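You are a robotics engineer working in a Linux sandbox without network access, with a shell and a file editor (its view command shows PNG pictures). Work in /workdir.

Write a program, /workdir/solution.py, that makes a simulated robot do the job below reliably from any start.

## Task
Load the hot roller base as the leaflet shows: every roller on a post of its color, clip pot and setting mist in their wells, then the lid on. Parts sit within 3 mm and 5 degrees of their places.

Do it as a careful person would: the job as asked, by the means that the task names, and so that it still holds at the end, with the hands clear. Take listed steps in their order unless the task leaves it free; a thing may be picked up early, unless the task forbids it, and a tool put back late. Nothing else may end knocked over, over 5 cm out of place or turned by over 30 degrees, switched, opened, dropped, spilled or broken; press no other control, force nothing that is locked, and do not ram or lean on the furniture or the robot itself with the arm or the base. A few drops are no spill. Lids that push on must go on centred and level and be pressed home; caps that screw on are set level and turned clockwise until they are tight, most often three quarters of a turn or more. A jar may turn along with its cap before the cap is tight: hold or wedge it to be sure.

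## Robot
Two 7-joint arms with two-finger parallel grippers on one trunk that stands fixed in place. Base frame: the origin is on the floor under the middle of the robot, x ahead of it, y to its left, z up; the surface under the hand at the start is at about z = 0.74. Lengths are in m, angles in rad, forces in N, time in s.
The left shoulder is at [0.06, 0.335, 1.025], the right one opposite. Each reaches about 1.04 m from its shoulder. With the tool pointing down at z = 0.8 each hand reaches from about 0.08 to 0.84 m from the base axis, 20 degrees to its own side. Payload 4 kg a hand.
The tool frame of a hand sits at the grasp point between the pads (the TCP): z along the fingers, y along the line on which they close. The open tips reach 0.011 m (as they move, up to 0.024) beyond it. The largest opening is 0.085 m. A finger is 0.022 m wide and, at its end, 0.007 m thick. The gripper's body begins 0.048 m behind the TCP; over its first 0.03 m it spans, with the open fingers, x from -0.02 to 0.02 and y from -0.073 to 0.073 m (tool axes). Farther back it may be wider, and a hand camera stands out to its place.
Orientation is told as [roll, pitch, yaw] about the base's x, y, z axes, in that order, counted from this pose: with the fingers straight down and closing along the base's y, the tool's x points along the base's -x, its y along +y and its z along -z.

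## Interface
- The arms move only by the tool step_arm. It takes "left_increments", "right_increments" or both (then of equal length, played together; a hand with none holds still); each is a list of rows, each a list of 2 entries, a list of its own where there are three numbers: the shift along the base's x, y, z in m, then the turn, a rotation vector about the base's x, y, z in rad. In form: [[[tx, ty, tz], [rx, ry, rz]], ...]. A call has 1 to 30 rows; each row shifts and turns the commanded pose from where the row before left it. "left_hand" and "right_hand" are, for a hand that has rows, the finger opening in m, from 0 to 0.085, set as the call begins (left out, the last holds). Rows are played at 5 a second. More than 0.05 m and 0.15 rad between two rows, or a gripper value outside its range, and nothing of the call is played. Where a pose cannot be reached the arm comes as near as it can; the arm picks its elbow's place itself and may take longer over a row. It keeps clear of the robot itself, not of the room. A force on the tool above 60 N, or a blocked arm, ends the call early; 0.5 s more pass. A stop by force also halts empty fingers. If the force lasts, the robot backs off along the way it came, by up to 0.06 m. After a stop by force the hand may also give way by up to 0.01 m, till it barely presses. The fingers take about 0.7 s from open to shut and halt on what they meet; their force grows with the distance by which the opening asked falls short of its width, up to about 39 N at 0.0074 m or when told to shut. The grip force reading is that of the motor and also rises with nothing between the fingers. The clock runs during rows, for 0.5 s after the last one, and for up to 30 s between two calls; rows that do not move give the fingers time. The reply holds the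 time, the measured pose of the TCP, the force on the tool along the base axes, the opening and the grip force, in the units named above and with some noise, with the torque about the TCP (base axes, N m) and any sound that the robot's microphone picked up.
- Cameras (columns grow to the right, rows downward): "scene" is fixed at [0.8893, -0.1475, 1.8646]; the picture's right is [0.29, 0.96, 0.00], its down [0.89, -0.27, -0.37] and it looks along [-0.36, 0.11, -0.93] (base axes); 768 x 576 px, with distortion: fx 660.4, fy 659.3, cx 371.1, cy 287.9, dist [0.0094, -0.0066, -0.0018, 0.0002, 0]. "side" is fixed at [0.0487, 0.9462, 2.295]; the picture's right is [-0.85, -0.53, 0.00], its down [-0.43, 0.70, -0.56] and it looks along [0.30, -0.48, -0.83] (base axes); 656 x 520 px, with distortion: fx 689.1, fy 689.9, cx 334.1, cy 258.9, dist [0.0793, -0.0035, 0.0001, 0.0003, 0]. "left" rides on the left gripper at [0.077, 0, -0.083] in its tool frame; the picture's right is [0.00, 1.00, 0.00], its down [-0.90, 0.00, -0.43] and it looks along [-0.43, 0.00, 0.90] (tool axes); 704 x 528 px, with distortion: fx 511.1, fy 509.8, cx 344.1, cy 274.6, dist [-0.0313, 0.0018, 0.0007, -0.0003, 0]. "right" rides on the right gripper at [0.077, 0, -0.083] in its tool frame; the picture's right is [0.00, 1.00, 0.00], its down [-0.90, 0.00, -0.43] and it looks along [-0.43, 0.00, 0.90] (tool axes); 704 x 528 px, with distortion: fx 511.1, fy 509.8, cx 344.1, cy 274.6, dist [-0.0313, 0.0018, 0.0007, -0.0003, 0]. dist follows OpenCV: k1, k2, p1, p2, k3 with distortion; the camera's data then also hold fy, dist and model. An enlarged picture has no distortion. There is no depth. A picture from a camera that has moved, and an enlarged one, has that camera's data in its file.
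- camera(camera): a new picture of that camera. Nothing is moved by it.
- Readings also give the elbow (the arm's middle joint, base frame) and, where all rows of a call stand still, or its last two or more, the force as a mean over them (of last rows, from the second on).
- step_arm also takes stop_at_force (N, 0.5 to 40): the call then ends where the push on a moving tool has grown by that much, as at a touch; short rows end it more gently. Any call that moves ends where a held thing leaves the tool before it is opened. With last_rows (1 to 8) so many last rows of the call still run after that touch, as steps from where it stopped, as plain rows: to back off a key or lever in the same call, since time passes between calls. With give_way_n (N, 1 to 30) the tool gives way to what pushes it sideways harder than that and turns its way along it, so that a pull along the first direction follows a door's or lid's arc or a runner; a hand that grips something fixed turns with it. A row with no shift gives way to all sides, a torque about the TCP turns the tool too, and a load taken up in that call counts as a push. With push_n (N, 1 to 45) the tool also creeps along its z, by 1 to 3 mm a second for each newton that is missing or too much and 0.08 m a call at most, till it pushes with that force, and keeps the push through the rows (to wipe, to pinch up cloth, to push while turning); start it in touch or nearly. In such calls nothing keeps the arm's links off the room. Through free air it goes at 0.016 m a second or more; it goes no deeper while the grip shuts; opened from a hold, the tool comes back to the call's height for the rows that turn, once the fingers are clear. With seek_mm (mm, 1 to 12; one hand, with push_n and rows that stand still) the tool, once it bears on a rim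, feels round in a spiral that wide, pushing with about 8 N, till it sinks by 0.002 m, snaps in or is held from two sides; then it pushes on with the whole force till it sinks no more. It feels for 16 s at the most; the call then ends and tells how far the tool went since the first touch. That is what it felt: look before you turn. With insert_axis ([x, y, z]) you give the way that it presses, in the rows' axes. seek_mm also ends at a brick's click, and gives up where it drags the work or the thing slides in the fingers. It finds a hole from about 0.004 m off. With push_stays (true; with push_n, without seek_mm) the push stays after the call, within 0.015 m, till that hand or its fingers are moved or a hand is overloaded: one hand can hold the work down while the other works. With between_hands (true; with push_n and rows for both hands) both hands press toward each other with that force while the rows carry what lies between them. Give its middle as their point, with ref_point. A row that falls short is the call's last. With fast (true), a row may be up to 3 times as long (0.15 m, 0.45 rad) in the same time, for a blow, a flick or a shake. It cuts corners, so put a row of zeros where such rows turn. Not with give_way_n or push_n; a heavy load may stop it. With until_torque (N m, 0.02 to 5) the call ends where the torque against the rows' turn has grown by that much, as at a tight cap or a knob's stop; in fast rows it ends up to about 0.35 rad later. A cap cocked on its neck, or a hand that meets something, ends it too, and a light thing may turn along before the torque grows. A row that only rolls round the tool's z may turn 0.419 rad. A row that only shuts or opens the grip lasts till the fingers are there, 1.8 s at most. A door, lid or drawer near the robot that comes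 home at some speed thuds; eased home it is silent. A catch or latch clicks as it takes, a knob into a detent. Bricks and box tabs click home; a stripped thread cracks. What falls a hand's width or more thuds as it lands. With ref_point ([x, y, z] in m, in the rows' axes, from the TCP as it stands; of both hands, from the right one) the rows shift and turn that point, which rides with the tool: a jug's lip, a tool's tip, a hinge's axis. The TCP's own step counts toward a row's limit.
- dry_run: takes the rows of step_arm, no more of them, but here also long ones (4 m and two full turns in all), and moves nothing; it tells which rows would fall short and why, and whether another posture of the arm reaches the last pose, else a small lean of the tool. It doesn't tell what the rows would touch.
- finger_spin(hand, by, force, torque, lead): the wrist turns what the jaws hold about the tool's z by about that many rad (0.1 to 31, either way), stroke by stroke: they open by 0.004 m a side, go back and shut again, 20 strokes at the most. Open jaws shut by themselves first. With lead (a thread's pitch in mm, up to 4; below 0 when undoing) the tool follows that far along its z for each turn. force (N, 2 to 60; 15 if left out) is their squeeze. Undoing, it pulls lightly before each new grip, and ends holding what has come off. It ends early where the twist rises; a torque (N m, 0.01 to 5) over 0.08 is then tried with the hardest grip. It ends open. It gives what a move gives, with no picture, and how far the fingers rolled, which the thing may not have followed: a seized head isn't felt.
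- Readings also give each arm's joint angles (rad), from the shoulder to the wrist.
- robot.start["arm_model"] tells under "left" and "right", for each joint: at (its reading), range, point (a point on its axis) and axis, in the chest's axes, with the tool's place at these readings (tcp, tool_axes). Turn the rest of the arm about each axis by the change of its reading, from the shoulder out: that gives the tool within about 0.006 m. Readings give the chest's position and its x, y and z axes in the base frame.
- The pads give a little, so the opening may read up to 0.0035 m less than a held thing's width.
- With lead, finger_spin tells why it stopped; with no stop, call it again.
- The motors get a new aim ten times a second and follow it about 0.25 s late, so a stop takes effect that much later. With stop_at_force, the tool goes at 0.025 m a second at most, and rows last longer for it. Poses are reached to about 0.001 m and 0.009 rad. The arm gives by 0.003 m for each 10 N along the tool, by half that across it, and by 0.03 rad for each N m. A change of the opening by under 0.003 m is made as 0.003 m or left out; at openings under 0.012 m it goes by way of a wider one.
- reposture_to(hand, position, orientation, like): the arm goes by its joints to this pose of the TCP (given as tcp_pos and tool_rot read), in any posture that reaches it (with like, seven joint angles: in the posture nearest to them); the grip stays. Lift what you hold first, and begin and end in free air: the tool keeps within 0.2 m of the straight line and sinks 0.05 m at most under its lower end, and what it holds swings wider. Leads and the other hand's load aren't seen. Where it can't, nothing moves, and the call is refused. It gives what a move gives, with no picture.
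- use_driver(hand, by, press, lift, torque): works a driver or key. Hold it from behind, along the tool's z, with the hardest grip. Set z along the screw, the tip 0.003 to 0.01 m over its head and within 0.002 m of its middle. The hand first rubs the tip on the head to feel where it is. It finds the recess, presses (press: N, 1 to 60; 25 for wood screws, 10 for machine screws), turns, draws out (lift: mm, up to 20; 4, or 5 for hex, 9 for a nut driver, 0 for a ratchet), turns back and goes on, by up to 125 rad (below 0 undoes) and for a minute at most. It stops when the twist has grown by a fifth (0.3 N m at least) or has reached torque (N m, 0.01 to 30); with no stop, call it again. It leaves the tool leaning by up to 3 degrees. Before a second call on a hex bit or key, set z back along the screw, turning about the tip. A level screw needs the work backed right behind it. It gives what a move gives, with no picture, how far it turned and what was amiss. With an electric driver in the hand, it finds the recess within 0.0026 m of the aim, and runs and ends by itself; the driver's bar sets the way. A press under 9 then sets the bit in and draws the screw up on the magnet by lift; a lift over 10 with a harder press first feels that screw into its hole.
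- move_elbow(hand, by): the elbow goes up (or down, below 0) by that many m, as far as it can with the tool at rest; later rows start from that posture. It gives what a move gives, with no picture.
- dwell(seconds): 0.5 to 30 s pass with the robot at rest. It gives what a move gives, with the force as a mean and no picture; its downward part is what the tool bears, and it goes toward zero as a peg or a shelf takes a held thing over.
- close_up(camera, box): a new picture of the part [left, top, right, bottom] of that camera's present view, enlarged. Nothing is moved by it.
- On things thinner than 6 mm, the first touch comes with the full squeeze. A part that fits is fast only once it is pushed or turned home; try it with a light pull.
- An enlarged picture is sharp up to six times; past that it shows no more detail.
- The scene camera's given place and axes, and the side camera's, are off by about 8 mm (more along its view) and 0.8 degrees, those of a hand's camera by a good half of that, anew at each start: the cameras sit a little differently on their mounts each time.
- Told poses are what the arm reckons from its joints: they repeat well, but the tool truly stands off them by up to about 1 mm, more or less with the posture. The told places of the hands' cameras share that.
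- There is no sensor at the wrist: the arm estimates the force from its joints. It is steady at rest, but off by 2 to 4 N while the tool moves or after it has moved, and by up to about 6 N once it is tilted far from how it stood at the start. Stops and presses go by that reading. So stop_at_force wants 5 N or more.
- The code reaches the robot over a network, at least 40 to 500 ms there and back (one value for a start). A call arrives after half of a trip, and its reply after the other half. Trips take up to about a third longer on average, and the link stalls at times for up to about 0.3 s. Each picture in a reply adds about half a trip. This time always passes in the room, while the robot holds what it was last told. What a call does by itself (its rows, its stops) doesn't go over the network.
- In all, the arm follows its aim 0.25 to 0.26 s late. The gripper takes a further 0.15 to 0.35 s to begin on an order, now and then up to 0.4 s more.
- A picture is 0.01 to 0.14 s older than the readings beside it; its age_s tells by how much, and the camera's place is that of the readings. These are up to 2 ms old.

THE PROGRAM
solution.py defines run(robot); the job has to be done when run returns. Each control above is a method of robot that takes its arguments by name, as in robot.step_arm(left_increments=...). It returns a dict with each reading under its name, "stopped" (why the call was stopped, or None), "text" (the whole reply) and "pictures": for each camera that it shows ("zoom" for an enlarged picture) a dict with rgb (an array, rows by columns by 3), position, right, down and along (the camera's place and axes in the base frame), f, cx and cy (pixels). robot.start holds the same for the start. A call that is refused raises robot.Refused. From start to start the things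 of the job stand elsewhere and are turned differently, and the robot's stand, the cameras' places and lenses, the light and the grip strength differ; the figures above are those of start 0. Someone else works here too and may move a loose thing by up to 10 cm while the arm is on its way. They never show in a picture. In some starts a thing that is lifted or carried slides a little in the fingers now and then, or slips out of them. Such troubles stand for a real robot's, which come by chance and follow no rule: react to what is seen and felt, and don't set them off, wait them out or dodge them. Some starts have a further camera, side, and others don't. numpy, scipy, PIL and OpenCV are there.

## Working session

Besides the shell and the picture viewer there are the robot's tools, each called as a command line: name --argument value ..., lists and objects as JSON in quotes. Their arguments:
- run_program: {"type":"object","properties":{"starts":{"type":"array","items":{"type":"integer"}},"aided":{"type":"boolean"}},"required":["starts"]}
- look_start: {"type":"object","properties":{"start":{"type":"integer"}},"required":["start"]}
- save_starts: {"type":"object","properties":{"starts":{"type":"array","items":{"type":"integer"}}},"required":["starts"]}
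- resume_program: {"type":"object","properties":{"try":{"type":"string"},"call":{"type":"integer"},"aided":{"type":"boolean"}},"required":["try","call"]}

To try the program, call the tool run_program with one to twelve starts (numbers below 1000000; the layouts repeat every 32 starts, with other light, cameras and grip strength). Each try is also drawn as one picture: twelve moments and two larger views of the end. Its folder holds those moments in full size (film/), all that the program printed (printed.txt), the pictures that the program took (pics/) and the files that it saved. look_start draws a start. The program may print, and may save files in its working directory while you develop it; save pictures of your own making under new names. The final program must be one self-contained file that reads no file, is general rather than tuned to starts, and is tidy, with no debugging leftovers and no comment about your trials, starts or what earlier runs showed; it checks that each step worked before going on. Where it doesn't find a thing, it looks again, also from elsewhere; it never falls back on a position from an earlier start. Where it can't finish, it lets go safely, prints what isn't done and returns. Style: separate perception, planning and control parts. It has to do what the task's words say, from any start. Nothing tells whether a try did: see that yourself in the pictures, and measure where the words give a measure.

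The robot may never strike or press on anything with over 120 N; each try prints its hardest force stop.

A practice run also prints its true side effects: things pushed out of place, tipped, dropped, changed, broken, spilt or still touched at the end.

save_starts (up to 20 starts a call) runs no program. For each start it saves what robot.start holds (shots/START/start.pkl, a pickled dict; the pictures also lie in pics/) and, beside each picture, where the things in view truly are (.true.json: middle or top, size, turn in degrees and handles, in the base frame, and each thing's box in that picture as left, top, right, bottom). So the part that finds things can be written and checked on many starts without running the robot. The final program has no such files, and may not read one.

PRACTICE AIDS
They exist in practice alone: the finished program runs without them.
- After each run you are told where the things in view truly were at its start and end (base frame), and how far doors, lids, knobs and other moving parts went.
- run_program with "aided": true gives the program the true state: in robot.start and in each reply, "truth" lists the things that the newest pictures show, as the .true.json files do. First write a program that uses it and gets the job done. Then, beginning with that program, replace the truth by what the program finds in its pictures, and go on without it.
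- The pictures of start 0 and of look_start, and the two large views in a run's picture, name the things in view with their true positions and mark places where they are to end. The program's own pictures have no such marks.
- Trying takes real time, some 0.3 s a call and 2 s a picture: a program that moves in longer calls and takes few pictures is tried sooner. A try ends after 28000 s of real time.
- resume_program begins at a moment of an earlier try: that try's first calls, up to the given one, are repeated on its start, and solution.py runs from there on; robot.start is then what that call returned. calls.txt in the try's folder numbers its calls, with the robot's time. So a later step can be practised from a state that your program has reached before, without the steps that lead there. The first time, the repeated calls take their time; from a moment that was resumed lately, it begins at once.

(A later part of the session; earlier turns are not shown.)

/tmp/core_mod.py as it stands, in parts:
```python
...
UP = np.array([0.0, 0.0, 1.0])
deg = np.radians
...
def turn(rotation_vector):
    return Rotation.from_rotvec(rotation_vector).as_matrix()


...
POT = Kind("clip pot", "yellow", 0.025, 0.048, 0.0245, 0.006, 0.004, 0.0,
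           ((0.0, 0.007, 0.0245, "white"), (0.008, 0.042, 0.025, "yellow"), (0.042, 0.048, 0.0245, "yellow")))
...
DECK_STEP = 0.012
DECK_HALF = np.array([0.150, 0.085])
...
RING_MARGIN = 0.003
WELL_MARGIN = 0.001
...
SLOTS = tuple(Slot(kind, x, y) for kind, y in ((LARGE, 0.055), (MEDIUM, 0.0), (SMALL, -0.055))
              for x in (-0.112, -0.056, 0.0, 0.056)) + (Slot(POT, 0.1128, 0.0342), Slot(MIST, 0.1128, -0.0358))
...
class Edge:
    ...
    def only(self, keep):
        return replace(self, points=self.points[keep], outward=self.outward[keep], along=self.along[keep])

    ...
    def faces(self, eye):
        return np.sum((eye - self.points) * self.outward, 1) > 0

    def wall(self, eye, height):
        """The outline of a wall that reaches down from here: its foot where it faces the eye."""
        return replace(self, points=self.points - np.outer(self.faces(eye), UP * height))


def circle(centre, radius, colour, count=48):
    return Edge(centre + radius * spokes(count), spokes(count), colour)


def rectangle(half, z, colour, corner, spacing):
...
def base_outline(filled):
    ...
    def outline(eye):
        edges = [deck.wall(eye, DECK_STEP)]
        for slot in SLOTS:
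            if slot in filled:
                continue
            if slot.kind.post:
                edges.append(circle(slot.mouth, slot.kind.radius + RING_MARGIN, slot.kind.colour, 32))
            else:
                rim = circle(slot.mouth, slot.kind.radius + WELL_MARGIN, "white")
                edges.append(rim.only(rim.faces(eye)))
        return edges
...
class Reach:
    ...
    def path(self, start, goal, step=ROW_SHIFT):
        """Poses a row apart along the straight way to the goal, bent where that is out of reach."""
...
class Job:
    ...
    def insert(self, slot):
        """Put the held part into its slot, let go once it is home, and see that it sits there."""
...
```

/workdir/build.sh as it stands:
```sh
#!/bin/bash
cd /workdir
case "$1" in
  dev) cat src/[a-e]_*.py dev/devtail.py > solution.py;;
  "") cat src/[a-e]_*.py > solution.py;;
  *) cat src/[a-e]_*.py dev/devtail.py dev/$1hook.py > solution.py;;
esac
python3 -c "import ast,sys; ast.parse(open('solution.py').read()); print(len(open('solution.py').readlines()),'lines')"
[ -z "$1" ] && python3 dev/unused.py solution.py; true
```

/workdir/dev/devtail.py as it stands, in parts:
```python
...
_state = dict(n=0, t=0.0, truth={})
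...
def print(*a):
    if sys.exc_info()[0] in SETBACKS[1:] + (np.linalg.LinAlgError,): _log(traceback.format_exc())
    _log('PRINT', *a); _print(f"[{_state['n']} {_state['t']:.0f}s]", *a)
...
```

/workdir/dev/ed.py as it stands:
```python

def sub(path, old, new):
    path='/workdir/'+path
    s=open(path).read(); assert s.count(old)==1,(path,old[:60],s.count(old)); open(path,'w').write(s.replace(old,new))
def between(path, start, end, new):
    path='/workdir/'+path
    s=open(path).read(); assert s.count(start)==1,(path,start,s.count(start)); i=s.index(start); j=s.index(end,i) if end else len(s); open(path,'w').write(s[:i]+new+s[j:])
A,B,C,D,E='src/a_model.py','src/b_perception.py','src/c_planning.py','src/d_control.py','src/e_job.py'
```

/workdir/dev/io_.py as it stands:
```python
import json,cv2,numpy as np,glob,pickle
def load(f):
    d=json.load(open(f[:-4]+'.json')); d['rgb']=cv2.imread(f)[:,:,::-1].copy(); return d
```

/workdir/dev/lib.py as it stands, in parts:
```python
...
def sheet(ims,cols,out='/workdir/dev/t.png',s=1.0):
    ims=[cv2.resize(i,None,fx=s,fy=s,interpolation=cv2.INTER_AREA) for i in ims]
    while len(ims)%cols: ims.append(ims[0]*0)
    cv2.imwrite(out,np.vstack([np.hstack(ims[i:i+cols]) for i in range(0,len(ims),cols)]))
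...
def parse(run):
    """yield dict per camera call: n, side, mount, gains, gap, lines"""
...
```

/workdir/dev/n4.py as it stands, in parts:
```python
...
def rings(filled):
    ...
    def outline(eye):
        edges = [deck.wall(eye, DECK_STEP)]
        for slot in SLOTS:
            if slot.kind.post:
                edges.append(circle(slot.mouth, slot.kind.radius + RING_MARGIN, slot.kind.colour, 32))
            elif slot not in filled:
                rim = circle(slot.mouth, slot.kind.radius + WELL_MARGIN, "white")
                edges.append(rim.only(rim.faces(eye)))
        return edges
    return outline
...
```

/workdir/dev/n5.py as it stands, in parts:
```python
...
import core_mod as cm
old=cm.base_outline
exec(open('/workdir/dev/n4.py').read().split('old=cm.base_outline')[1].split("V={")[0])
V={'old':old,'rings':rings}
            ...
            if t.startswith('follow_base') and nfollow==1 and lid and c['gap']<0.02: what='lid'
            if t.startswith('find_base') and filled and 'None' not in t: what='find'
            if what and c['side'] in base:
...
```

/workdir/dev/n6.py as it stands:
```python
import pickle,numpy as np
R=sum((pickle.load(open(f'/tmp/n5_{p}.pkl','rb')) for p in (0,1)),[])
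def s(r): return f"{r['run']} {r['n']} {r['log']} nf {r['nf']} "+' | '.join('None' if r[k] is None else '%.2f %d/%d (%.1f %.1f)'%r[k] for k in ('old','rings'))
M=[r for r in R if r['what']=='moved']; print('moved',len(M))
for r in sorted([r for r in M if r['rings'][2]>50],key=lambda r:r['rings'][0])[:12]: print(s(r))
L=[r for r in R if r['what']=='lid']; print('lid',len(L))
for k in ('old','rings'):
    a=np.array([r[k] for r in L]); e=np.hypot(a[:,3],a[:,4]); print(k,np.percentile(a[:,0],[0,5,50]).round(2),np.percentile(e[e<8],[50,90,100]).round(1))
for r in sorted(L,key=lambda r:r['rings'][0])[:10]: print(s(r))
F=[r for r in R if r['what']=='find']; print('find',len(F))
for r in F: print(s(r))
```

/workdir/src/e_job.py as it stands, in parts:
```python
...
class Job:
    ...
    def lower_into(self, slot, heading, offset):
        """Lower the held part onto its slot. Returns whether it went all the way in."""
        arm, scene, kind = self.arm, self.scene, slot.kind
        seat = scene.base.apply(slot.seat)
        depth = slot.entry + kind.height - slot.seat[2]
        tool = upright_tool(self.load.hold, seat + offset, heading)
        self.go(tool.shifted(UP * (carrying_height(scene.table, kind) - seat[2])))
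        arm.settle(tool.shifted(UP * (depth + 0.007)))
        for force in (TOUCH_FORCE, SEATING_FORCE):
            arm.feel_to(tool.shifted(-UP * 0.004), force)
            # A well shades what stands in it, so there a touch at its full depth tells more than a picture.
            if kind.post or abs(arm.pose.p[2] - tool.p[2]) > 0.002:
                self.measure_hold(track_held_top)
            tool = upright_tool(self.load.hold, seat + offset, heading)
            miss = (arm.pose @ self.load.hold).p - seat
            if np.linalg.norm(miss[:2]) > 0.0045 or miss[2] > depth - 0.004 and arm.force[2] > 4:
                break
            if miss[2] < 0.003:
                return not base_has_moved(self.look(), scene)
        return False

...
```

```bash
cd /workdir; cp -r src /tmp/src_v4; python3 - <<'EOF'
import sys; sys.path.insert(0,'dev')
from ed import *
sub(B,'''            if slot in filled:
                continue
            if slot.kind.post:
                edges.append(circle(slot.mouth, slot.kind.radius + RING_MARGIN, slot.kind.colour, 32))
            else:
''','''            if slot.kind.post:
                # A ring still shows round a roller's foot, but often in shade, so there it counts for less.
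                count = 18 if slot in filled else 32
                edges.append(circle(slot.mouth, slot.kind.radius + RING_MARGIN, slot.kind.colour, count))
            elif slot not in filled:
''')
EOF
cat > /tmp/oldo.py <<'EOF'
def old(filled):
    deck = rectangle(DECK_HALF, 0.0, "dark", 0.012, 0.004)
    def outline(eye):
        edges = [deck.wall(eye, DECK_STEP)]
        for slot in SLOTS:
            if slot in filled:
                continue
            if slot.kind.post:
                edges.append(circle(slot.mouth, slot.kind.radius + RING_MARGIN, slot.kind.colour, 32))
            else:
                rim = circle(slot.mouth, slot.kind.radius + WELL_MARGIN, "white")
                edges.append(rim.only(rim.faces(eye)))
        return edges
    return outline
rings=cm.base_outline
EOF
python3 - <<'EOF'
s=open('/workdir/dev/n4.py').read(); a=s.index('old=cm.base_outline'); b=s.index('V={')
open('/workdir/dev/n4.py','w').write(s[:a]+"exec(open('/tmp/oldo.py').read())\n"+s[b:])
s=open('/workdir/dev/n5.py').read(); a=s.index('old=cm.base_outline'); b=s.index('V={')
s=s[:a]+"exec(open('/tmp/oldo.py').read())\n"+s[b:]
s=s.replace("if t.startswith('find_base') and filled and 'None' not in t: what='find'","if t.startswith('follow_base') and nfollow>1 and t is L[0]: what='find'")
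open('/workdir/dev/n5.py','w').write(s)
EOF
python3 dev/n4.py; (python3 dev/n5.py 0 & sleep 2; python3 dev/n5.py 1; wait); python3 dev/n6.py
```

```text
0 old 94 err [0.5 0.9 1.8 1.9] sup [0.95 0.95 0.97 0.99] hits [140.  188.3 271. ]
0 rings 94 err [0.5 0.9 1.8 1.8] sup [0.95 0.95 0.97 0.99] hits [140. 189. 285.]
4 old 102 err [0.4 0.8 1.5 1.6] sup [0.67 0.69 0.85 0.98] hits [105.  148.1 217.5]
4 rings 102 err [0.4 0.8 1.4 1.6] sup [0.75 0.77 0.87 0.94] hits [158.  183.5 257. ]
8 old 244 err [0.5 1.2 1.8 2.2] sup [0.64 0.82 0.92 0.98] hits [ 57.  101.6 146.5]
8 rings 244 err [0.5 1.2 1.8 2.2] sup [0.74 0.76 0.86 0.93] hits [116.  157.9 210. ]
12 old 79 err [0.7 1.5 4.5 4.8] sup [0.67 0.7  0.74 0.88] hits [48. 53. 71.]
12 rings 79 err [0.6 1.3 1.8 2.1] sup [0.69 0.71 0.81 0.91] hits [ 74. 104. 114.]
13 old 96 err [0.5 1.3 2.8 2.9] sup [0.86 0.88 0.89 0.97] hits [60.  72.5 95.5]
13 rings 96 err [0.5 1.2 2.1 2.2] sup [0.76 0.78 0.88 0.94] hits [ 82.  93. 144.]
031_start223 348 12 old 4.8 0.72 62 rings 1.6 0.69 74
031_start223 374 12 old 4.4 0.79 81 rings 1.8 0.71 100
031_start223 335 12 old 4.0 0.78 84 rings 1.5 0.71 106
031_start230 358 12 old 3.2 0.81 82 rings 1.0 0.91 131
031_start230 378 13 old 2.9 0.88 60 rings 0.5 0.78 103
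031_start230 390 13 old 2.8 0.86 60 rings 0.5 0.84 108
012_start6 331 13 old 2.2 0.97 65 rings 0.4 0.76 104
011_start1 355 13 old 2.2 0.94 99 rings 2.2 0.94 151
017_start66 234 8 old 2.2 0.99 105 rings 2.2 0.93 138
018_start99 330 12 old 1.8 0.84 65 rings 2.1 0.74 104
017_start66 343 13 old 2.1 1.00 97 rings 2.1 0.97 143
015_start41 706 10 old 1.9 0.97 156 rings 1.8 0.94 230
013_start41 219 0 old 1.9 0.99 200 rings 1.8 0.99 219
013_start41 580 8 old 1.8 0.99 139 rings 1.9 0.95 196

031_start223 348 12 old 4.8 0.72 62 rings 1.6 0.69 74
031_start223 374 12 old 4.4 0.79 81 rings 1.8 0.71 100
031_start223 335 12 old 4.0 0.78 84 rings 1.5 0.71 106
017_start74 252 9 old 0.1 0.75 97 rings 0.1 0.74 162
018_start99 330 12 old 1.8 0.84 65 rings 2.1 0.74 104
012_start11 174 4 old 0.6 0.67 120 rings 0.6 0.75 158
031_start223 418 12 old 1.4 0.67 64 rings 1.4 0.75 107
026_start60 295 10 old 1.2 0.64 95 rings 0.7 0.76 175
moved 564
018_start97 258 False nf 9 0.86 54/63 (-0.1 -0.5) | 0.72 92/127 (-0.1 -0.6)
017_start74 259 False nf 9 0.90 36/40 (-0.3 0.2) | 0.73 104/143 (-0.3 0.3)
022_start18 323 False nf 12 0.94 30/32 (-0.3 0.3) | 0.73 64/88 (0.8 -0.2)
022_start20 224 False nf 7 0.84 68/81 (0.4 0.1) | 0.73 94/129 (0.4 0.1)
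022_start20 201 False nf 6 0.83 52/63 (0.1 0.4) | 0.73 94/128 (0.1 0.3)
026_start28 272 False nf 9 0.91 41/45 (-0.0 -0.4) | 0.74 117/159 (-0.1 -0.3)
018_start97 191 False nf 6 0.90 47/52 (-0.9 0.3) | 0.74 96/130 (-0.9 0.3)
018_start97 169 False nf 5 0.91 61/67 (-0.8 -0.2) | 0.74 93/125 (-0.8 -0.1)
022_start20 178 False nf 5 0.88 63/72 (-0.3 0.2) | 0.75 98/131 (-0.4 0.2)
017_start68 214 False nf 7 0.98 54/55 (-0.4 -0.2) | 0.75 93/124 (-0.4 -0.2)
024_start20 216 False nf 6 0.85 61/72 (0.1 0.3) | 0.75 102/136 (0.1 0.3)
024_start20 238 False nf 7 0.88 71/81 (0.3 0.1) | 0.75 96/128 (0.2 0.1)
lid 120
old [0.83 0.87 0.96] [0.3 0.8 1.5]
rings [0.47 0.62 0.78] [0.3 0.6 1.4]
020_start142 379 True nf 14 0.97 60/62 (-0.5 -0.7) | 0.47 76/163 (-0.0 -0.5)
017_start69 406 True nf 14 0.98 54/55 (0.3 -0.1) | 0.52 114/221 (0.2 -0.1)
026_start26 558 True nf 14 1.00 50/50 (0.5 0.6) | 0.58 117/202 (0.4 0.5)
020_start142 373 True nf 14 0.94 103/109 (-0.5 -0.6) | 0.58 124/214 (-0.4 -0.6)
020_start161 386 True nf 14 1.00 48/48 (-0.2 0.2) | 0.58 119/204 (-0.0 0.2)
020_start142 374 True nf 14 0.95 104/109 (-0.6 -0.6) | 0.59 126/214 (-0.5 -0.6)
018_start103 462 True nf 14 0.98 51/52 (0.4 -0.2) | 0.62 132/212 (0.2 -0.2)
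020_start143 388 True nf 14 1.00 64/64 (-0.3 -0.2) | 0.63 109/172 (-0.2 -0.2)
017_start69 400 True nf 14 0.94 92/98 (0.4 -0.2) | 0.64 170/266 (0.4 -0.2)
017_start69 401 True nf 14 0.93 97/104 (0.4 -0.2) | 0.65 176/271 (0.3 -0.2)
find 0  File "/workdir/dev/n5.py", line 5
    V={")[0])
       ^
SyntaxError: unterminated string literal (detected at line 5)
  File "/workdir/dev/n5.py", line 5
    V={")[0])
       ^
SyntaxError: unterminated string literal (detected at line 5)
```

```bash
cd /workdir; sed -i '5d' dev/n5.py; sed -n 1,8p dev/n5.py; rm /tmp/n5_*.pkl; (python3 dev/n5.py 0 & sleep 2; python3 dev/n5.py 1; wait); python3 dev/n6.py
```

```text
import sys; sys.path.insert(0,'/workdir/dev')
from lib import *
import core_mod as cm
exec(open('/tmp/oldo.py').read())
V={'old':old,'rings':rings}
res=[]
part=int(sys.argv[1])
for f in sorted(glob.glob('/workdir/runs/*/log.txt'))[part::2]:
moved 564
022_start18 323 False nf 12 0.94 30/32 (-0.3 0.3) | 0.74 48/65 (0.7 -0.2)
031_start223 424 False nf 12 0.52 12/23 (-0.4 -0.8) | 0.74 46/62 (-0.5 -0.5)
018_start97 258 False nf 9 0.86 54/63 (-0.1 -0.5) | 0.75 74/99 (-0.1 -0.6)
017_start74 259 False nf 9 0.90 36/40 (-0.3 0.2) | 0.76 75/99 (-0.3 0.3)
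024_start51 166 False nf 5 0.74 53/72 (0.0 -0.1) | 0.76 82/108 (0.1 -0.1)
026_start28 272 False nf 9 0.91 41/45 (-0.0 -0.4) | 0.76 81/106 (-0.1 -0.3)
022_start20 224 False nf 7 0.84 68/81 (0.4 0.1) | 0.76 81/106 (0.4 0.1)
022_start20 201 False nf 6 0.83 52/63 (0.1 0.4) | 0.77 75/98 (0.1 0.3)
026_start28 295 False nf 10 0.90 36/40 (0.1 -0.1) | 0.77 92/120 (0.0 -0.0)
018_start105 275 False nf 9 0.74 43/58 (-0.1 -0.5) | 0.77 102/133 (-0.2 -0.5)
024_start20 216 False nf 6 0.85 61/72 (0.1 0.3) | 0.77 83/108 (0.1 0.3)
022_start20 178 False nf 5 0.88 63/72 (-0.3 0.2) | 0.77 82/106 (-0.4 0.2)
lid 120
old [0.83 0.87 0.96] [0.3 0.8 1.5]
rings [0.58 0.69 0.82] [0.3 0.6 1.5]
020_start142 379 True nf 14 0.97 60/62 (-0.5 -0.7) | 0.58 68/118 (-0.0 -0.5)
017_start69 406 True nf 14 0.98 54/55 (0.3 -0.1) | 0.60 87/146 (0.2 -0.1)
020_start161 386 True nf 14 1.00 48/48 (-0.2 0.2) | 0.64 87/135 (-0.0 0.2)
026_start26 558 True nf 14 1.00 50/50 (0.5 0.6) | 0.64 89/138 (0.4 0.5)
020_start142 373 True nf 14 0.94 103/109 (-0.5 -0.6) | 0.67 114/169 (-0.5 -0.6)
020_start142 374 True nf 14 0.95 104/109 (-0.6 -0.6) | 0.68 114/168 (-0.5 -0.6)
018_start103 462 True nf 14 0.98 51/52 (0.4 -0.2) | 0.69 97/141 (0.2 -0.2)
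020_start161 380 True nf 14 0.90 82/91 (-0.2 0.5) | 0.70 121/174 (-0.1 0.5)
017_start69 401 True nf 14 0.93 97/104 (0.4 -0.2) | 0.70 138/198 (0.4 -0.2)
018_start106 382 True nf 14 0.98 48/49 (0.2 -0.2) | 0.70 93/133 (-0.2 -0.1)
find 49
017_start68 364 True nf 14 0.98 99/101 (-0.3 -0.0) | 0.94 184/195 (-0.1 0.1)
017_start71 366 True nf 14 1.00 124/124 (-0.1 -0.1) | 0.96 236/247 (-0.1 -0.1)
017_start74 365 True nf 14 None | None
017_start77 140 True nf 3 0.99 453/458 (0.3 0.1) | 0.99 468/475 (0.3 0.1)
017_start77 549 True nf 14 0.88 105/119 (0.3 -0.0) | 0.94 196/209 (0.1 0.0)
017_start79 370 True nf 14 1.00 94/94 (0.3 0.0) | 0.89 173/194 (0.3 0.1)
018_start102 374 True nf 14 1.00 122/122 (0.3 0.1) | 0.96 224/234 (0.4 0.2)
018_start105 387 True nf 14 0.96 131/136 (-0.0 0.5) | 0.94 241/257 (-0.1 0.4)
018_start107 386 True nf 14 0.98 127/129 (0.3 0.0) | 0.99 236/238 (0.4 -0.0)
018_start96 360 True nf 14 1.00 140/140 (-0.0 0.1) | 0.93 221/237 (0.1 -0.0)
018_start99 423 True nf 13 0.96 141/147 (0.1 0.6) | 0.93 239/258 (0.1 0.3)
018_start99 463 True nf 14 1.00 127/127 (0.3 0.3) | 0.94 222/237 (0.2 0.0)
020_start130 365 True nf 14 0.99 136/137 (1.1 -0.0) | 0.90 224/248 (0.9 -0.1)
020_start140 365 True nf 14 1.00 139/139 (0.4 0.3) | 0.95 238/250 (0.3 0.2)
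020_start143 368 True nf 14 0.98 91/93 (-0.5 -0.5) | 0.92 175/191 (-0.2 -0.4)
020_start99 380 True nf 14 0.98 125/127 (0.6 0.6) | 0.92 217/237 (0.5 0.2)
022_start18 361 True nf 14 0.98 127/130 (0.1 -0.3) | 0.88 207/234 (0.1 -0.2)
024_start48 477 True nf 14 0.95 100/105 (-0.3 -0.2) | 0.97 189/195 (-0.2 -0.1)
024_start51 358 True nf 14 None | None
026_start28 373 True nf 14 1.00 111/111 (0.4 -0.2) | 0.97 219/226 (0.3 -0.1)
026_start60 382 True nf 14 1.00 128/128 (-0.3 -0.0) | 0.96 234/243 (-0.3 0.0)
031_start230 411 True nf 14 1.00 120/120 (0.1 -0.1) | 0.95 220/231 (0.2 0.0)
017_start66 364 True nf 14 0.99 136/137 (0.2 0.6) | 0.91 224/246 (0.2 0.5)
017_start69 387 True nf 14 0.98 135/138 (0.4 0.2) | 0.95 246/259 (0.3 0.1)
017_start72 370 True nf 14 None | None
017_start76 354 True nf 14 0.99 137/138 (0.3 0.6) | 0.93 234/251 (0.3 0.5)
017_start78 347 True nf 14 0.96 101/105 (0.2 -0.1) | 0.96 203/211 (0.2 -0.0)
018_start101 373 True nf 14 0.98 127/129 (0.2 0.3) | 0.95 239/251 (0.1 0.2)
018_start103 445 True nf 14 0.99 120/121 (0.3 0.3) | 0.96 235/244 (0.1 0.2)
018_start106 363 True nf 14 0.82 116/142 (0.4 1.2) | 0.82 203/247 (0.1 0.8)
018_start97 360 True nf 14 None | None
020_start111 363 True nf 14 0.98 98/100 (0.7 -0.6) | 0.85 178/209 (0.4 -0.6)
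020_start131 370 True nf 14 0.99 129/130 (-0.0 -0.1) | 0.96 236/245 (-0.1 -0.1)
020_start142 360 True nf 14 0.98 111/113 (-0.3 -0.7) | 0.95 213/224 (-0.0 -0.4)
020_start161 367 True nf 14 0.86 120/139 (0.1 0.4) | 0.81 197/243 (-0.0 0.2)
022_start16 367 True nf 14 0.92 110/119 (-0.1 0.1) | 0.94 199/211 (-0.0 0.1)
022_start20 375 True nf 12 0.97 166/172 (0.2 -0.2) | 0.95 276/290 (0.3 -0.2)
022_start20 444 True nf 14 1.00 123/123 (0.3 -0.3) | 0.96 232/242 (0.3 -0.2)
024_start20 395 True nf 14 1.00 110/110 (0.1 -0.0) | 0.96 219/228 (0.1 0.0)
024_start49 372 True nf 14 1.00 125/125 (0.2 0.6) | 0.95 227/240 (0.2 0.4)
026_start26 64 True nf 0 0.89 476/534 (-0.2 0.1) | 0.89 476/534 (-0.2 0.1)
026_start26 88 True nf 0 0.90 453/503 (-0.1 0.3) | 0.90 453/503 (-0.1 0.3)
026_start26 112 True nf 0 0.90 453/503 (0.3 0.6) | 0.90 453/503 (0.3 0.6)
026_start26 137 True nf 0 0.90 454/504 (0.3 0.3) | 0.90 454/504 (0.3 0.3)
026_start26 166 True nf 0 0.98 492/502 (0.0 0.4) | 0.98 492/502 (0.0 0.4)
026_start26 538 True nf 14 1.00 113/113 (0.1 0.3) | 0.97 217/223 (0.1 0.3)
026_start58 362 True nf 14 1.00 108/108 (0.0 -0.2) | 0.97 216/223 (0.2 -0.1)
031_start223 401 True nf 12 0.97 184/190 (0.4 -0.2) | 0.97 295/303 (0.2 -0.2)
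031_start223 459 True nf 14 0.99 138/140 (0.8 -0.3) | 0.99 250/253 (0.6 -0.1)
```

```bash
cd /workdir; grep -l "follow_base False\|base_has_moved True" runs/*/log.txt; grep -h "follow_base False\|base_has_moved True" runs/01[7-9]*/log.txt runs/0[23]*/log.txt | head -20; cat > dev/n7.py <<'EOF'
import sys; sys.path.insert(0,'/workdir/dev')
from lib import *
ims=[]
for run,n in [('017_start74',365),('024_start51',358),('017_start72',370),('018_start97',360)]:
    c=parse(run)[n]; ims.append(cv2.imread(c['file']))
sheet(ims,2,s=0.7)
EOF
python3 dev/n7.py
```

```text
runs/010_start13/log.txt
```

View /workdir/dev/t.png

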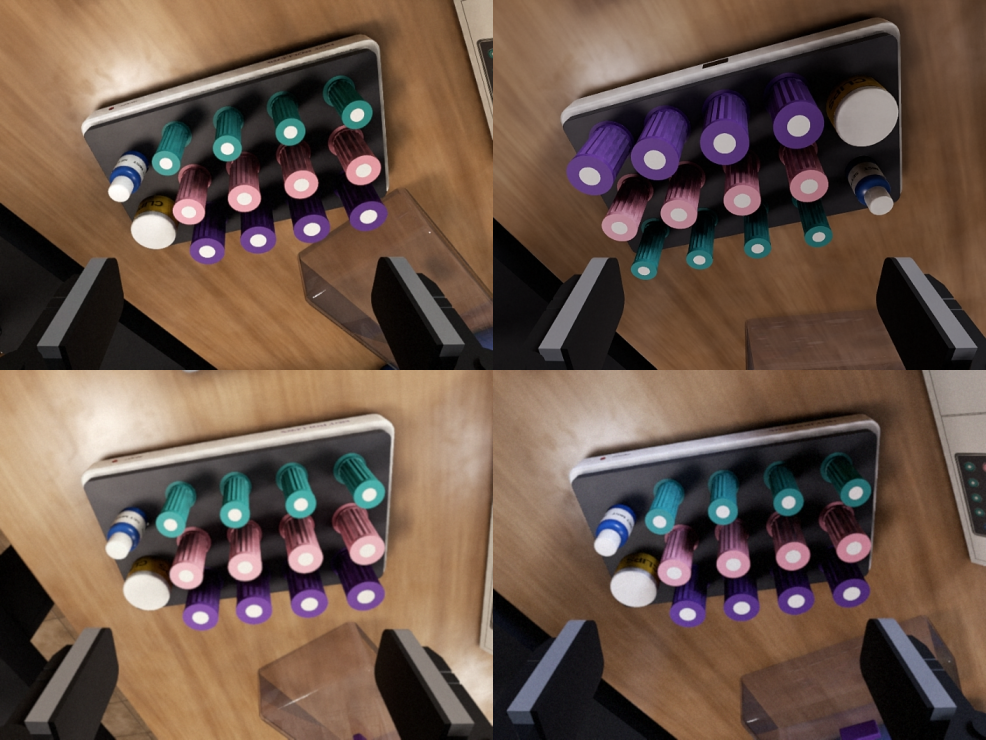

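```bash
cd /workdir; cat > dev/n8.py <<'EOF'
import re,glob
tot={}
for f in sorted(glob.glob('/workdir/runs/*/log.txt')):
    run=f.split('/')[-2]
    if run<'012': continue
    L=open(f).read().split('\n'); slot=None; i=0; state=0
    for k,l in enumerate(L):
        m=re.search(r'choose slot (\d+)',l)
        if m: slot=int(m[1])
        if 'has_slid False' in l:
            # the feels that follow, up to the next plain move
            seq=[]; started=False
            for x in L[k+1:k+30]:
                mm=re.match(r'\[\s*(\d+)\s+[\d.]+\] [lr] e \(.*?\) \d+ (F?) \((.*?)\) f \((.*?)\)',x)
                if mm and mm[2]: started=True; seq.append(f"z{float(mm[3].split()[2]):.0f} f{float(mm[4].split()[2]):.0f}"+('S' if 'stopped' in x else ''))
                elif mm and started: break
                elif started and 'track_held_top' in x: seq.append('d'+x.split(' d ')[-1])
                elif started and 'base_has_moved' in x: seq.append('OK')
            feels=sum(s[0]=='z' for s in seq); key=(slot>=12,feels,'OK' in seq); tot[key]=tot.get(key,0)+1
            if (feels>1 or 'OK' not in seq) and (slot>=12 or run>='017'): print(run,l[1:4],slot,*seq)
print(tot)
EOF
python3 dev/n8.py
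```

```text
012_start15 340 13 z834 f1S d(0.7 -0.3 -0.9) z826 f5 d(0.0 -0.1 -0.0) OK
017_start69  47 0 z882 f-4S d(0.0 -0.0 0.1) z839 f2 d(0.0 -0.0 -0.1) OK
017_start69 176 5 z884 f-1S d(-2.5 -0.0 0.1) z839 f3 d(0.7 0.0 -0.3) OK
018_start99 357 13 z834 f2S d(0.4 -0.1 -1.0) z834 f1S d(-0.3 -0.1 -0.2)
018_start99 370 13 z834 f1S d(0.6 -0.0 -0.9) z834 f3S d(0.0 -0.0 -0.1)
018_start99 383 13 z834 f3S d(0.4 -0.0 -0.6) z834 f1S d(-0.9 -0.2 -0.0)
018_start99 396 13 z835 f2S d(0.8 -0.1 -0.9) z835 f4S d(0.6 0.2 -0.4)
018_start99 440 13 z836 f1S d(-1.2 0.4 1.6) z826 f14 d(0.5 0.1 0.4) OK
020_start111 339 13 z834 f-3S d(0.4 -0.1 -0.5) z825 f1 d(0.1 -0.1 -0.1) OK
031_start223 335 12 z827 f0S d(1.8 -0.1 -0.5) z820 f1S d(5.2 0.1 1.7)
031_start223 348 12 z823 f1S d(0.0 -0.2 0.6) z821 f2S d(0.3 0.1 1.0)
031_start223 361 12 z825 f2S d(1.0 0.1 -2.3) z824 f3S d(-0.3 -0.3 2.7)
031_start223 374 12 z825 f1S d(0.3 -0.0 -0.5) z822 f0S d(0.2 0.1 0.1)
031_start230 378 13 z835 f1S d(1.4 -0.1 -1.9) z835 f2S d(-0.0 0.0 0.0)
{(False, 1, True): 684, (False, 1, False): 3, (False, 2, False): 64, (True, 1, True): 105, (True, 2, True): 3, (False, 2, True): 2, (True, 2, False): 9}
```

```bash
cd /workdir; python3 - <<'EOF'
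import sys; sys.path.insert(0,'dev')
from ed import *
sub(E,'''            if np.linalg.norm(miss[:2]) > 0.0045 or miss[2] > depth - 0.004 and arm.force[2] > 4:
                break
''','''            # Pressed harder onto its rim, the pot would swing in the fingers, and its cap hides how far.
            on_rim = miss[2] > depth - 0.004 and (arm.force[2] > 4 or kind is POT)
            if on_rim or np.linalg.norm(miss[:2]) > 0.0045:
                break
''')
EOF
cat > dev/misshook.py <<'EOF'

_lower = Job.lower_into
def _mis_aimed(job, slot, heading, offset):
    if slot.kind is POT and 'missed' not in _state:
        _state['missed'] = True
        angle = deg(90) * (int(abs(job.scene.base.yaw) * 1000) % 4)
        offset = turn(UP * (heading + angle)) @ [-0.004, 0, 0]
        print('MISAIM', np.degrees(angle))
    return _lower(job, slot, heading, offset)
Job.lower_into = _mis_aimed
EOF
./build.sh miss
```

```text
2530 lines
```

run_program --starts '[223,230,99,226,228]' --aided true

```text
start 223: the program ran to its end; ended at 747 s after 409 calls; force stops 0; side effects: none; picture: runs/032_start223/film.png
truly, at the start (base frame, m): hot roller base middle [0.578, 0.067, 0.787], turned 130.0 degrees; large hot roller middle [0.448, 0.363, 0.771], turned 118.0 degrees; large hot roller middle [0.527, 0.494, 0.775], turned -90.0 degrees; large hot roller middle [0.708, 0.39, 0.775], turned 78.0 degrees; large hot roller middle [0.443, 0.548, 0.771], turned -13.0 degrees; medium hot roller middle [0.647, 0.494, 0.775], turned -90.0 degrees; medium hot roller middle [0.432, 0.438, 0.771], turned 41.0 degrees; medium hot roller middle [0.575, 0.554, 0.775], turned 144.0 degrees; medium hot roller middle [0.588, 0.436, 0.775], turned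 68.0 degrees; small hot roller middle [0.527, 0.436, 0.775], turned -90.0 degrees; small hot roller middle [0.647, 0.552, 0.775], turned -90.0 degrees; small hot roller middle [0.513, 0.54, 0.775], turned -101.0 degrees; small hot roller middle [0.591, 0.314, 0.771], turned -86.0 degrees; clip pot middle [0.731, 0.519, 0.768], turned 24.0 degrees; setting mist middle [0.678, 0.313, 0.776], turned 128.0 degrees; roller set lid middle [0.614, -0.274, 0.794], turned -3.0 degrees
truly, at the end (base frame, m): hot roller base middle [0.578, 0.067, 0.787], turned 130.0 degrees; large hot roller middle [0.536, 0.031, 0.817], turned 43.0 degrees; large hot roller middle [0.5, 0.074, 0.817], turned 170.0 degrees; large hot roller middle [0.572, -0.012, 0.817], turned 49.0 degrees; large hot roller middle [0.607, -0.055, 0.817], turned -78.0 degrees; medium hot roller middle [0.65, -0.02, 0.817], turned -86.0 degrees; medium hot roller middle [0.542, 0.109, 0.817], turned -14.0 degrees; medium hot roller middle [0.614, 0.023, 0.817], turned 123.0 degrees; medium hot roller middle [0.578, 0.066, 0.817], turned 56.0 degrees; small hot roller middle [0.621, 0.102, 0.817], turned -100.0 degrees; small hot roller middle [0.692, 0.016, 0.817], turned -107.0 degrees; small hot roller middle [0.657, 0.059, 0.817], turned -127.0 degrees; small hot roller middle [0.584, 0.144, 0.817], turned -89.0 degrees; clip pot middle [0.479, 0.133, 0.798], turned -18.0 degrees; setting mist middle [0.533, 0.176, 0.81], turned 112.0 degrees; roller set lid middle [0.578, 0.067, 0.828], turned -50.0 degrees
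[330 590s] MISAIM 270.0
[409 747s] The base is loaded and the lid is on.
calls 409 sim 747 cpu 31

start 230: the program ran to its end; ended at 619 s after 443 calls; force stops 0; side effects: none; picture: runs/032_start230/film.png
truly, at the start (base frame, m): hot roller base middle [0.689, -0.057, 0.787], turned 76.0 degrees; large hot roller middle [0.687, 0.286, 0.775], turned -90.0 degrees; large hot roller middle [0.52, 0.368, 0.771], turned 66.0 degrees; large hot roller middle [0.739, 0.163, 0.771], turned -79.0 degrees; large hot roller middle [0.546, 0.285, 0.771], turned 118.0 degrees; medium hot roller middle [0.747, 0.344, 0.775], turned -90.0 degrees; medium hot roller middle [0.627, 0.228, 0.775], turned -90.0 degrees; medium hot roller middle [0.522, 0.208, 0.771], turned 39.0 degrees; medium hot roller middle [0.625, 0.383, 0.775], turned -117.0 degrees; small hot roller middle [0.642, 0.329, 0.775], turned 5.0 degrees; small hot roller middle [0.829, 0.163, 0.771], turned 8.0 degrees; small hot roller middle [0.679, 0.373, 0.775], turned -25.0 degrees; small hot roller middle [0.74, 0.256, 0.775], turned -81.0 degrees; clip pot middle [0.75, 0.411, 0.768], turned -54.0 degrees; setting mist middle [0.832, 0.303, 0.78], turned 36.0 degrees; roller set lid middle [0.644, -0.356, 0.794], turned 3.0 degrees
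truly, at the end (base frame, m): hot roller base middle [0.689, -0.057, 0.787], turned 76.0 degrees; large hot roller middle [0.65, 0.011, 0.817], turned -115.0 degrees; large hot roller middle [0.609, -0.153, 0.817], turned -4.0 degrees; large hot roller middle [0.637, -0.044, 0.817], turned -129.0 degrees; large hot roller middle [0.623, -0.098, 0.817], turned 64.0 degrees; medium hot roller middle [0.663, -0.166, 0.817], turned -141.0 degrees; medium hot roller middle [0.703, -0.002, 0.817], turned -101.0 degrees; medium hot roller middle [0.676, -0.111, 0.817], turned -2.0 degrees; medium hot roller middle [0.69, -0.057, 0.817], turned -155.0 degrees; small hot roller middle [0.729, -0.125, 0.817], turned -11.0 degrees; small hot roller middle [0.716, -0.179, 0.817], turned 7.0 degrees; small hot roller middle [0.743, -0.07, 0.817], turned -37.0 degrees; small hot roller middle [0.757, -0.015, 0.817], turned -103.0 degrees; clip pot middle [0.684, 0.062, 0.798], turned -140.0 degrees; setting mist middle [0.752, 0.044, 0.81], turned -29.0 degrees; roller set lid middle [0.689, -0.056, 0.828], turned 76.0 degrees
[354 475s] MISAIM 0.0
[443 619s] The base is loaded and the lid is on.
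calls 443 sim 619 cpu 32

start 99: the program ran to its end; ended at 630 s after 447 calls; force stops 0; side effects: none; picture: runs/032_start99/film.png
truly, at the start (base frame, m): hot roller base middle [0.585, 0.12, 0.787], turned -90.0 degrees; large hot roller middle [0.446, 0.378, 0.771], turned 172.0 degrees; large hot roller middle [0.584, 0.469, 0.775], turned 93.0 degrees; large hot roller middle [0.682, 0.317, 0.771], turned -163.0 degrees; large hot roller middle [0.587, 0.552, 0.775], turned -90.0 degrees; medium hot roller middle [0.487, 0.323, 0.771], turned -2.0 degrees; medium hot roller middle [0.528, 0.393, 0.775], turned 167.0 degrees; medium hot roller middle [0.447, 0.578, 0.771], turned 147.0 degrees; medium hot roller middle [0.587, 0.378, 0.775], turned -90.0 degrees; small hot roller middle [0.452, 0.474, 0.771], turned -139.0 degrees; small hot roller middle [0.686, 0.424, 0.775], turned 84.0 degrees; small hot roller middle [0.526, 0.567, 0.775], turned 120.0 degrees; small hot roller middle [0.692, 0.368, 0.775], turned 8.0 degrees; clip pot middle [0.673, 0.559, 0.768], turned -172.0 degrees; setting mist middle [0.734, 0.451, 0.78], turned -173.0 degrees; roller set lid middle [0.572, -0.228, 0.794], turned 91.0 degrees
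truly, at the end (base frame, m): hot roller base middle [0.585, 0.12, 0.787], turned -90.0 degrees; large hot roller middle [0.641, 0.175, 0.817], turned 149.0 degrees; large hot roller middle [0.641, 0.119, 0.817], turned 24.0 degrees; large hot roller middle [0.641, 0.232, 0.817], turned -160.0 degrees; large hot roller middle [0.641, 0.064, 0.817], turned -136.0 degrees; medium hot roller middle [0.585, 0.175, 0.817], turned -45.0 degrees; medium hot roller middle [0.586, 0.12, 0.817], turned 123.0 degrees; medium hot roller middle [0.586, 0.232, 0.817], turned 104.0 degrees; medium hot roller middle [0.586, 0.064, 0.817], turned -122.0 degrees; small hot roller middle [0.53, 0.232, 0.817], turned 169.0 degrees; small hot roller middle [0.53, 0.175, 0.817], turned 57.0 degrees; small hot roller middle [0.531, 0.064, 0.817], turned 64.0 degrees; small hot roller middle [0.53, 0.12, 0.817], turned -38.0 degrees; clip pot middle [0.618, 0.007, 0.798], turned 71.0 degrees; setting mist middle [0.549, 0.006, 0.81], turned 88.0 degrees; roller set lid middle [0.586, 0.119, 0.828], turned 90.0 degrees
[334 449s] MISAIM 180.0
[409 559s] the lid: it slipped out of the fingers; trying again
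[447 630s] The base is loaded and the lid is on.
calls 447 sim 630 cpu 31

start 226: the program ran to its end; ended at 554 s after 417 calls; force stops 0; side effects: none; picture: runs/032_start226/film.png
truly, at the start (base frame, m): hot roller base middle [0.498, -0.042, 0.787], turned 166.0 degrees; large hot roller middle [0.587, 0.236, 0.775], turned -90.0 degrees; large hot roller middle [0.527, 0.294, 0.775], turned -90.0 degrees; large hot roller middle [0.556, 0.121, 0.771], turned -2.0 degrees; large hot roller middle [0.587, 0.352, 0.775], turned -90.0 degrees; medium hot roller middle [0.662, 0.218, 0.775], turned -61.0 degrees; medium hot roller middle [0.43, 0.169, 0.771], turned 156.0 degrees; medium hot roller middle [0.448, 0.309, 0.771], turned -120.0 degrees; medium hot roller middle [0.574, 0.175, 0.775], turned -177.0 degrees; small hot roller middle [0.527, 0.236, 0.775], turned -90.0 degrees; small hot roller middle [0.633, 0.156, 0.775], turned 70.0 degrees; small hot roller middle [0.438, 0.245, 0.771], turned -41.0 degrees; small hot roller middle [0.744, 0.174, 0.775], turned -128.0 degrees; clip pot middle [0.731, 0.344, 0.768], turned 21.0 degrees; setting mist middle [0.735, 0.11, 0.776], turned -9.0 degrees; roller set lid middle [0.622, -0.396, 0.794], turned -78.0 degrees
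truly, at the end (base frame, m): hot roller base middle [0.498, -0.042, 0.787], turned 166.0 degrees; large hot roller middle [0.539, -0.11, 0.817], turned -112.0 degrees; large hot roller middle [0.593, -0.123, 0.817], turned -97.0 degrees; large hot roller middle [0.484, -0.096, 0.817], turned 21.0 degrees; large hot roller middle [0.43, -0.083, 0.817], turned -141.0 degrees; medium hot roller middle [0.607, -0.07, 0.817], turned -111.0 degrees; medium hot roller middle [0.443, -0.028, 0.817], turned 47.0 degrees; medium hot roller middle [0.497, -0.042, 0.817], turned 138.0 degrees; medium hot roller middle [0.553, -0.056, 0.817], turned 135.0 degrees; small hot roller middle [0.511, 0.011, 0.817], turned -138.0 degrees; small hot roller middle [0.566, -0.003, 0.817], turned 28.0 degrees; small hot roller middle [0.457, 0.025, 0.817], turned -91.0 degrees; small hot roller middle [0.62, -0.016, 0.817], turned -152.0 degrees; clip pot middle [0.38, -0.049, 0.798], turned 5.0 degrees; setting mist middle [0.397, 0.019, 0.81], turned -33.0 degrees; roller set lid middle [0.499, -0.042, 0.828], turned -14.0 degrees
[327 421s] MISAIM 90.0
[417 554s] The base is loaded and the lid is on.
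calls 417 sim 554 cpu 36

start 228: the program ran to its end; ended at 572 s after 408 calls; force stops 0; side effects: none; picture: runs/032_start228/film.png
truly, at the start (base frame, m): hot roller base middle [0.564, -0.127, 0.787], turned -144.0 degrees; large hot roller middle [0.435, 0.248, 0.771], turned 94.0 degrees; large hot roller middle [0.453, 0.402, 0.771], turned -46.0 degrees; large hot roller middle [0.727, 0.221, 0.775], turned -66.0 degrees; large hot roller middle [0.462, 0.31, 0.771], turned -44.0 degrees; medium hot roller middle [0.647, 0.344, 0.775], turned -90.0 degrees; medium hot roller middle [0.527, 0.228, 0.775], turned -90.0 degrees; medium hot roller middle [0.527, 0.402, 0.775], turned -90.0 degrees; medium hot roller middle [0.527, 0.344, 0.775], turned 18.0 degrees; small hot roller middle [0.527, 0.286, 0.775], turned -90.0 degrees; small hot roller middle [0.671, 0.284, 0.775], turned -174.0 degrees; small hot roller middle [0.586, 0.268, 0.775], turned 53.0 degrees; small hot roller middle [0.604, 0.389, 0.775], turned 173.0 degrees; clip pot middle [0.713, 0.365, 0.768], turned -90.0 degrees; setting mist middle [0.545, 0.165, 0.776], turned 109.0 degrees; roller set lid middle [0.554, -0.436, 0.794], turned -180.0 degrees
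truly, at the end (base frame, m): hot roller base middle [0.564, -0.127, 0.787], turned -144.0 degrees; large hot roller middle [0.642, -0.139, 0.817], turned 68.0 degrees; large hot roller middle [0.596, -0.172, 0.817], turned -89.0 degrees; large hot roller middle [0.687, -0.105, 0.817], turned -92.0 degrees; large hot roller middle [0.552, -0.205, 0.817], turned -68.0 degrees; medium hot roller middle [0.654, -0.061, 0.817], turned -124.0 degrees; medium hot roller middle [0.609, -0.093, 0.817], turned -60.0 degrees; medium hot roller middle [0.564, -0.128, 0.817], turned -151.0 degrees; medium hot roller middle [0.518, -0.161, 0.817], turned 10.0 degrees; small hot roller middle [0.532, -0.083, 0.817], turned -125.0 degrees; small hot roller middle [0.622, -0.016, 0.817], turned 160.0 degrees; small hot roller middle [0.577, -0.05, 0.817], turned 24.0 degrees; small hot roller middle [0.487, -0.116, 0.817], turned 124.0 degrees; clip pot middle [0.493, -0.222, 0.798], turned -90.0 degrees; setting mist middle [0.45, -0.165, 0.81], turned 116.0 degrees; roller set lid middle [0.564, -0.127, 0.828], turned -144.0 degrees
[319 430s] MISAIM 90.0
[408 572s] The base is loaded and the lid is on.
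calls 408 sim 572 cpu 29
```

```bash
cd /workdir; ./build.sh; cp solution.py /tmp/solution_v5.py; diff /tmp/solution_v4.py solution.py; for r in 223 230 99 226 228; do echo == $r; awk '/MISAIM/{f=1} f&&/choose slot 13/{exit} f' runs/032_start$r/log.txt | grep -E "MISAIM|TRUTH clip|track_held |follow_base| F \(|PRINT|slot_is" | sed -E 's/ e \([^)]*\)//; s/ j \([^)]*\)//; s/ +/ /g; s/stopped in row ([0-9]+) \((left|right) hand\): the force.*/STOP\1/' | cut -c1-130; done
```

```text
2411 lines
618,619d617
<             if slot in filled:
<                 continue
621,622c619,622
<                 edges.append(circle(slot.mouth, slot.kind.radius + RING_MARGIN, slot.kind.colour, 32))
<             else:
---
>                 # A ring still shows round a roller's foot, but often in shade, so there it counts for less.
>                 count = 18 if slot in filled else 32
>                 edges.append(circle(slot.mouth, slot.kind.radius + RING_MARGIN, slot.kind.colour, count))
>             elif slot not in filled:
2278c2278,2280
<             if np.linalg.norm(miss[:2]) > 0.0045 or miss[2] > depth - 0.004 and arm.force[2] > 4:
---
>             # Pressed harder onto its rim, the pot would swing in the fingers, and its cap hides how far.
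>             on_rim = miss[2] > depth - 0.004 and (arm.force[2] > 4 or kind is POT)
>             if on_rim or np.linalg.norm(miss[:2]) > 0.0045:
== 223
[330 589.6] PRINT MISAIM 270.0
[335 598.7] l 5 F (479.8 132.2 815.6) f (0.1 -3.4 2.3) gap 0.0496 STOP5
[336 598.7] TRUTH clip pot [0.479, 0.133, 0.798] yaw -18.0 tilt 0
[340 604.8] slot_is_filled 12 True
== 230
[354 474.8] PRINT MISAIM 0.0
[357 479.3] l 5 F (683.5 65.6 828.4) f (-0.3 1.8 0.1) gap 0.0495 STOP5
[358 479.3] TRUTH clip pot [0.683, 0.066, 0.81] yaw -140.0 tilt 2
[361 482.1] TRUTH clip pot [0.586, 0.031, 0.892] yaw -139.0 tilt 1
[361 482.1] track_held clip pot (585.5 30.2 916.9) yaw -85.04 ax (0.2 -1.7) hits 39/50 first 25/33 d (-0.5 0.0 1.4)
[363 483.8] follow_base True (688.9 -56.1 786.8) 76.11
[368 490.2] l 5 F (683.9 62.4 816.8) f (-1.7 0.7 5.5) gap 0.0495 
[369 490.2] TRUTH clip pot [0.684, 0.062, 0.798] yaw -140.0 tilt 0
[373 494.7] slot_is_filled 12 True
== 99
[334 448.8] PRINT MISAIM 180.0
[339 455.4] l 5 F (620.3 9.1 828.2) f (-1.8 2.0 0.6) gap 0.0496 STOP4
[340 455.4] TRUTH clip pot [0.621, 0.01, 0.81] yaw -132.0 tilt 1
[343 458.7] TRUTH clip pot [0.466, 0.06, 0.894] yaw -132.0 tilt 1
[343 458.7] track_held clip pot (466.6 60.7 918.6) yaw 39.59 ax (-0.2 -0.2) hits 26/28 first 26/28 d (0.8 -0.3 -0.4)
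[345 460.8] TRUTH clip pot [0.595, -0.037, 0.888] yaw -130.0 tilt 0
[345 460.8] follow_base True (585.4 120.5 786.6) -89.99
[347 463.1] TRUTH clip pot [0.466, 0.12, 0.888] yaw -130.0 tilt 0
[347 463.1] track_held clip pot (466.0 120.7 911.2) yaw 39.64 ax (-0.2 0.0) hits 27/35 first 27/35 d (-3.5 -0.1 6.9)
[350 469.6] TRUTH clip pot [0.63, 0.056, 0.896] yaw 70.0 tilt 0
[350 469.6] follow_base True (585.8 120.9 786.6) -90.00
[352 471.8] TRUTH clip pot [0.465, 0.118, 0.895] yaw 70.0 tilt 0
[352 471.8] track_held clip pot (464.9 119.6 920.4) yaw -120.32 ax (-0.5 -0.0) hits 31/35 first 31/35 d (0.9 -0.4 -1.9)
[354 473.9] follow_base True (585.6 121.3 786.6) -90.00
[359 480.9] l 5 F (620.1 8.0 822.8) f (-1.8 -0.8 2.7) gap 0.0492 STOP5
[360 480.9] TRUTH clip pot [0.62, 0.006, 0.798] yaw 70.0 tilt 0
[364 485.6] slot_is_filled 12 True
== 226
[327 421.4] PRINT MISAIM 90.0
[332 427.7] l 5 F (377.1 -51.5 828.3) f (-2.3 0.1 -0.9) gap 0.0499 STOP4
[333 427.7] TRUTH clip pot [0.377, -0.051, 0.81] yaw -25.0 tilt 0
[336 430.9] TRUTH clip pot [0.47, 0.088, 0.895] yaw -25.0 tilt 0
[336 430.9] track_held clip pot (470.4 86.2 917.7) yaw -45.71 ax (0.1 0.3) hits 21/21 first 21/21 d (-0.2 -0.2 0.5)
[338 433.4] TRUTH clip pot [0.331, -0.036, 0.896] yaw 5.0 tilt 0
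[338 433.4] follow_base True (497.8 -45.3 786.3) 165.55
[343 439.9] l 5 F (379.7 -49.1 816.4) f (-3.4 0.3 3.5) gap 0.0499 
[344 439.9] TRUTH clip pot [0.38, -0.049, 0.798] yaw 5.0 tilt 0
[348 444.4] slot_is_filled 12 True
== 228
[319 430.5] PRINT MISAIM 90.0
[324 436.9] l 5 F (492.2 -227.1 828.5) f (-0.4 -0.8 1.1) gap 0.05 STOP5
[325 436.9] TRUTH clip pot [0.493, -0.226, 0.81] yaw -90.0 tilt 0
[328 440.1] TRUTH clip pot [0.444, -0.066, 0.895] yaw -90.0 tilt 0
[328 440.1] track_held clip pot (444.6 -67.9 918.6) yaw 0.72 ax (0.2 0.0) hits 28/32 first 28/32 d (0.0 -0.1 0.1)
[330 442.0] follow_base True (562.2 -128.7 786.2) -143.36
[335 448.5] l 5 F (492.2 -222.6 816.6) f (0.0 1.8 2.3) gap 0.05 
[336 448.5] TRUTH clip pot [0.493, -0.222, 0.798] yaw -90.0 tilt 0
[340 453.0] slot_is_filled 12 True
```

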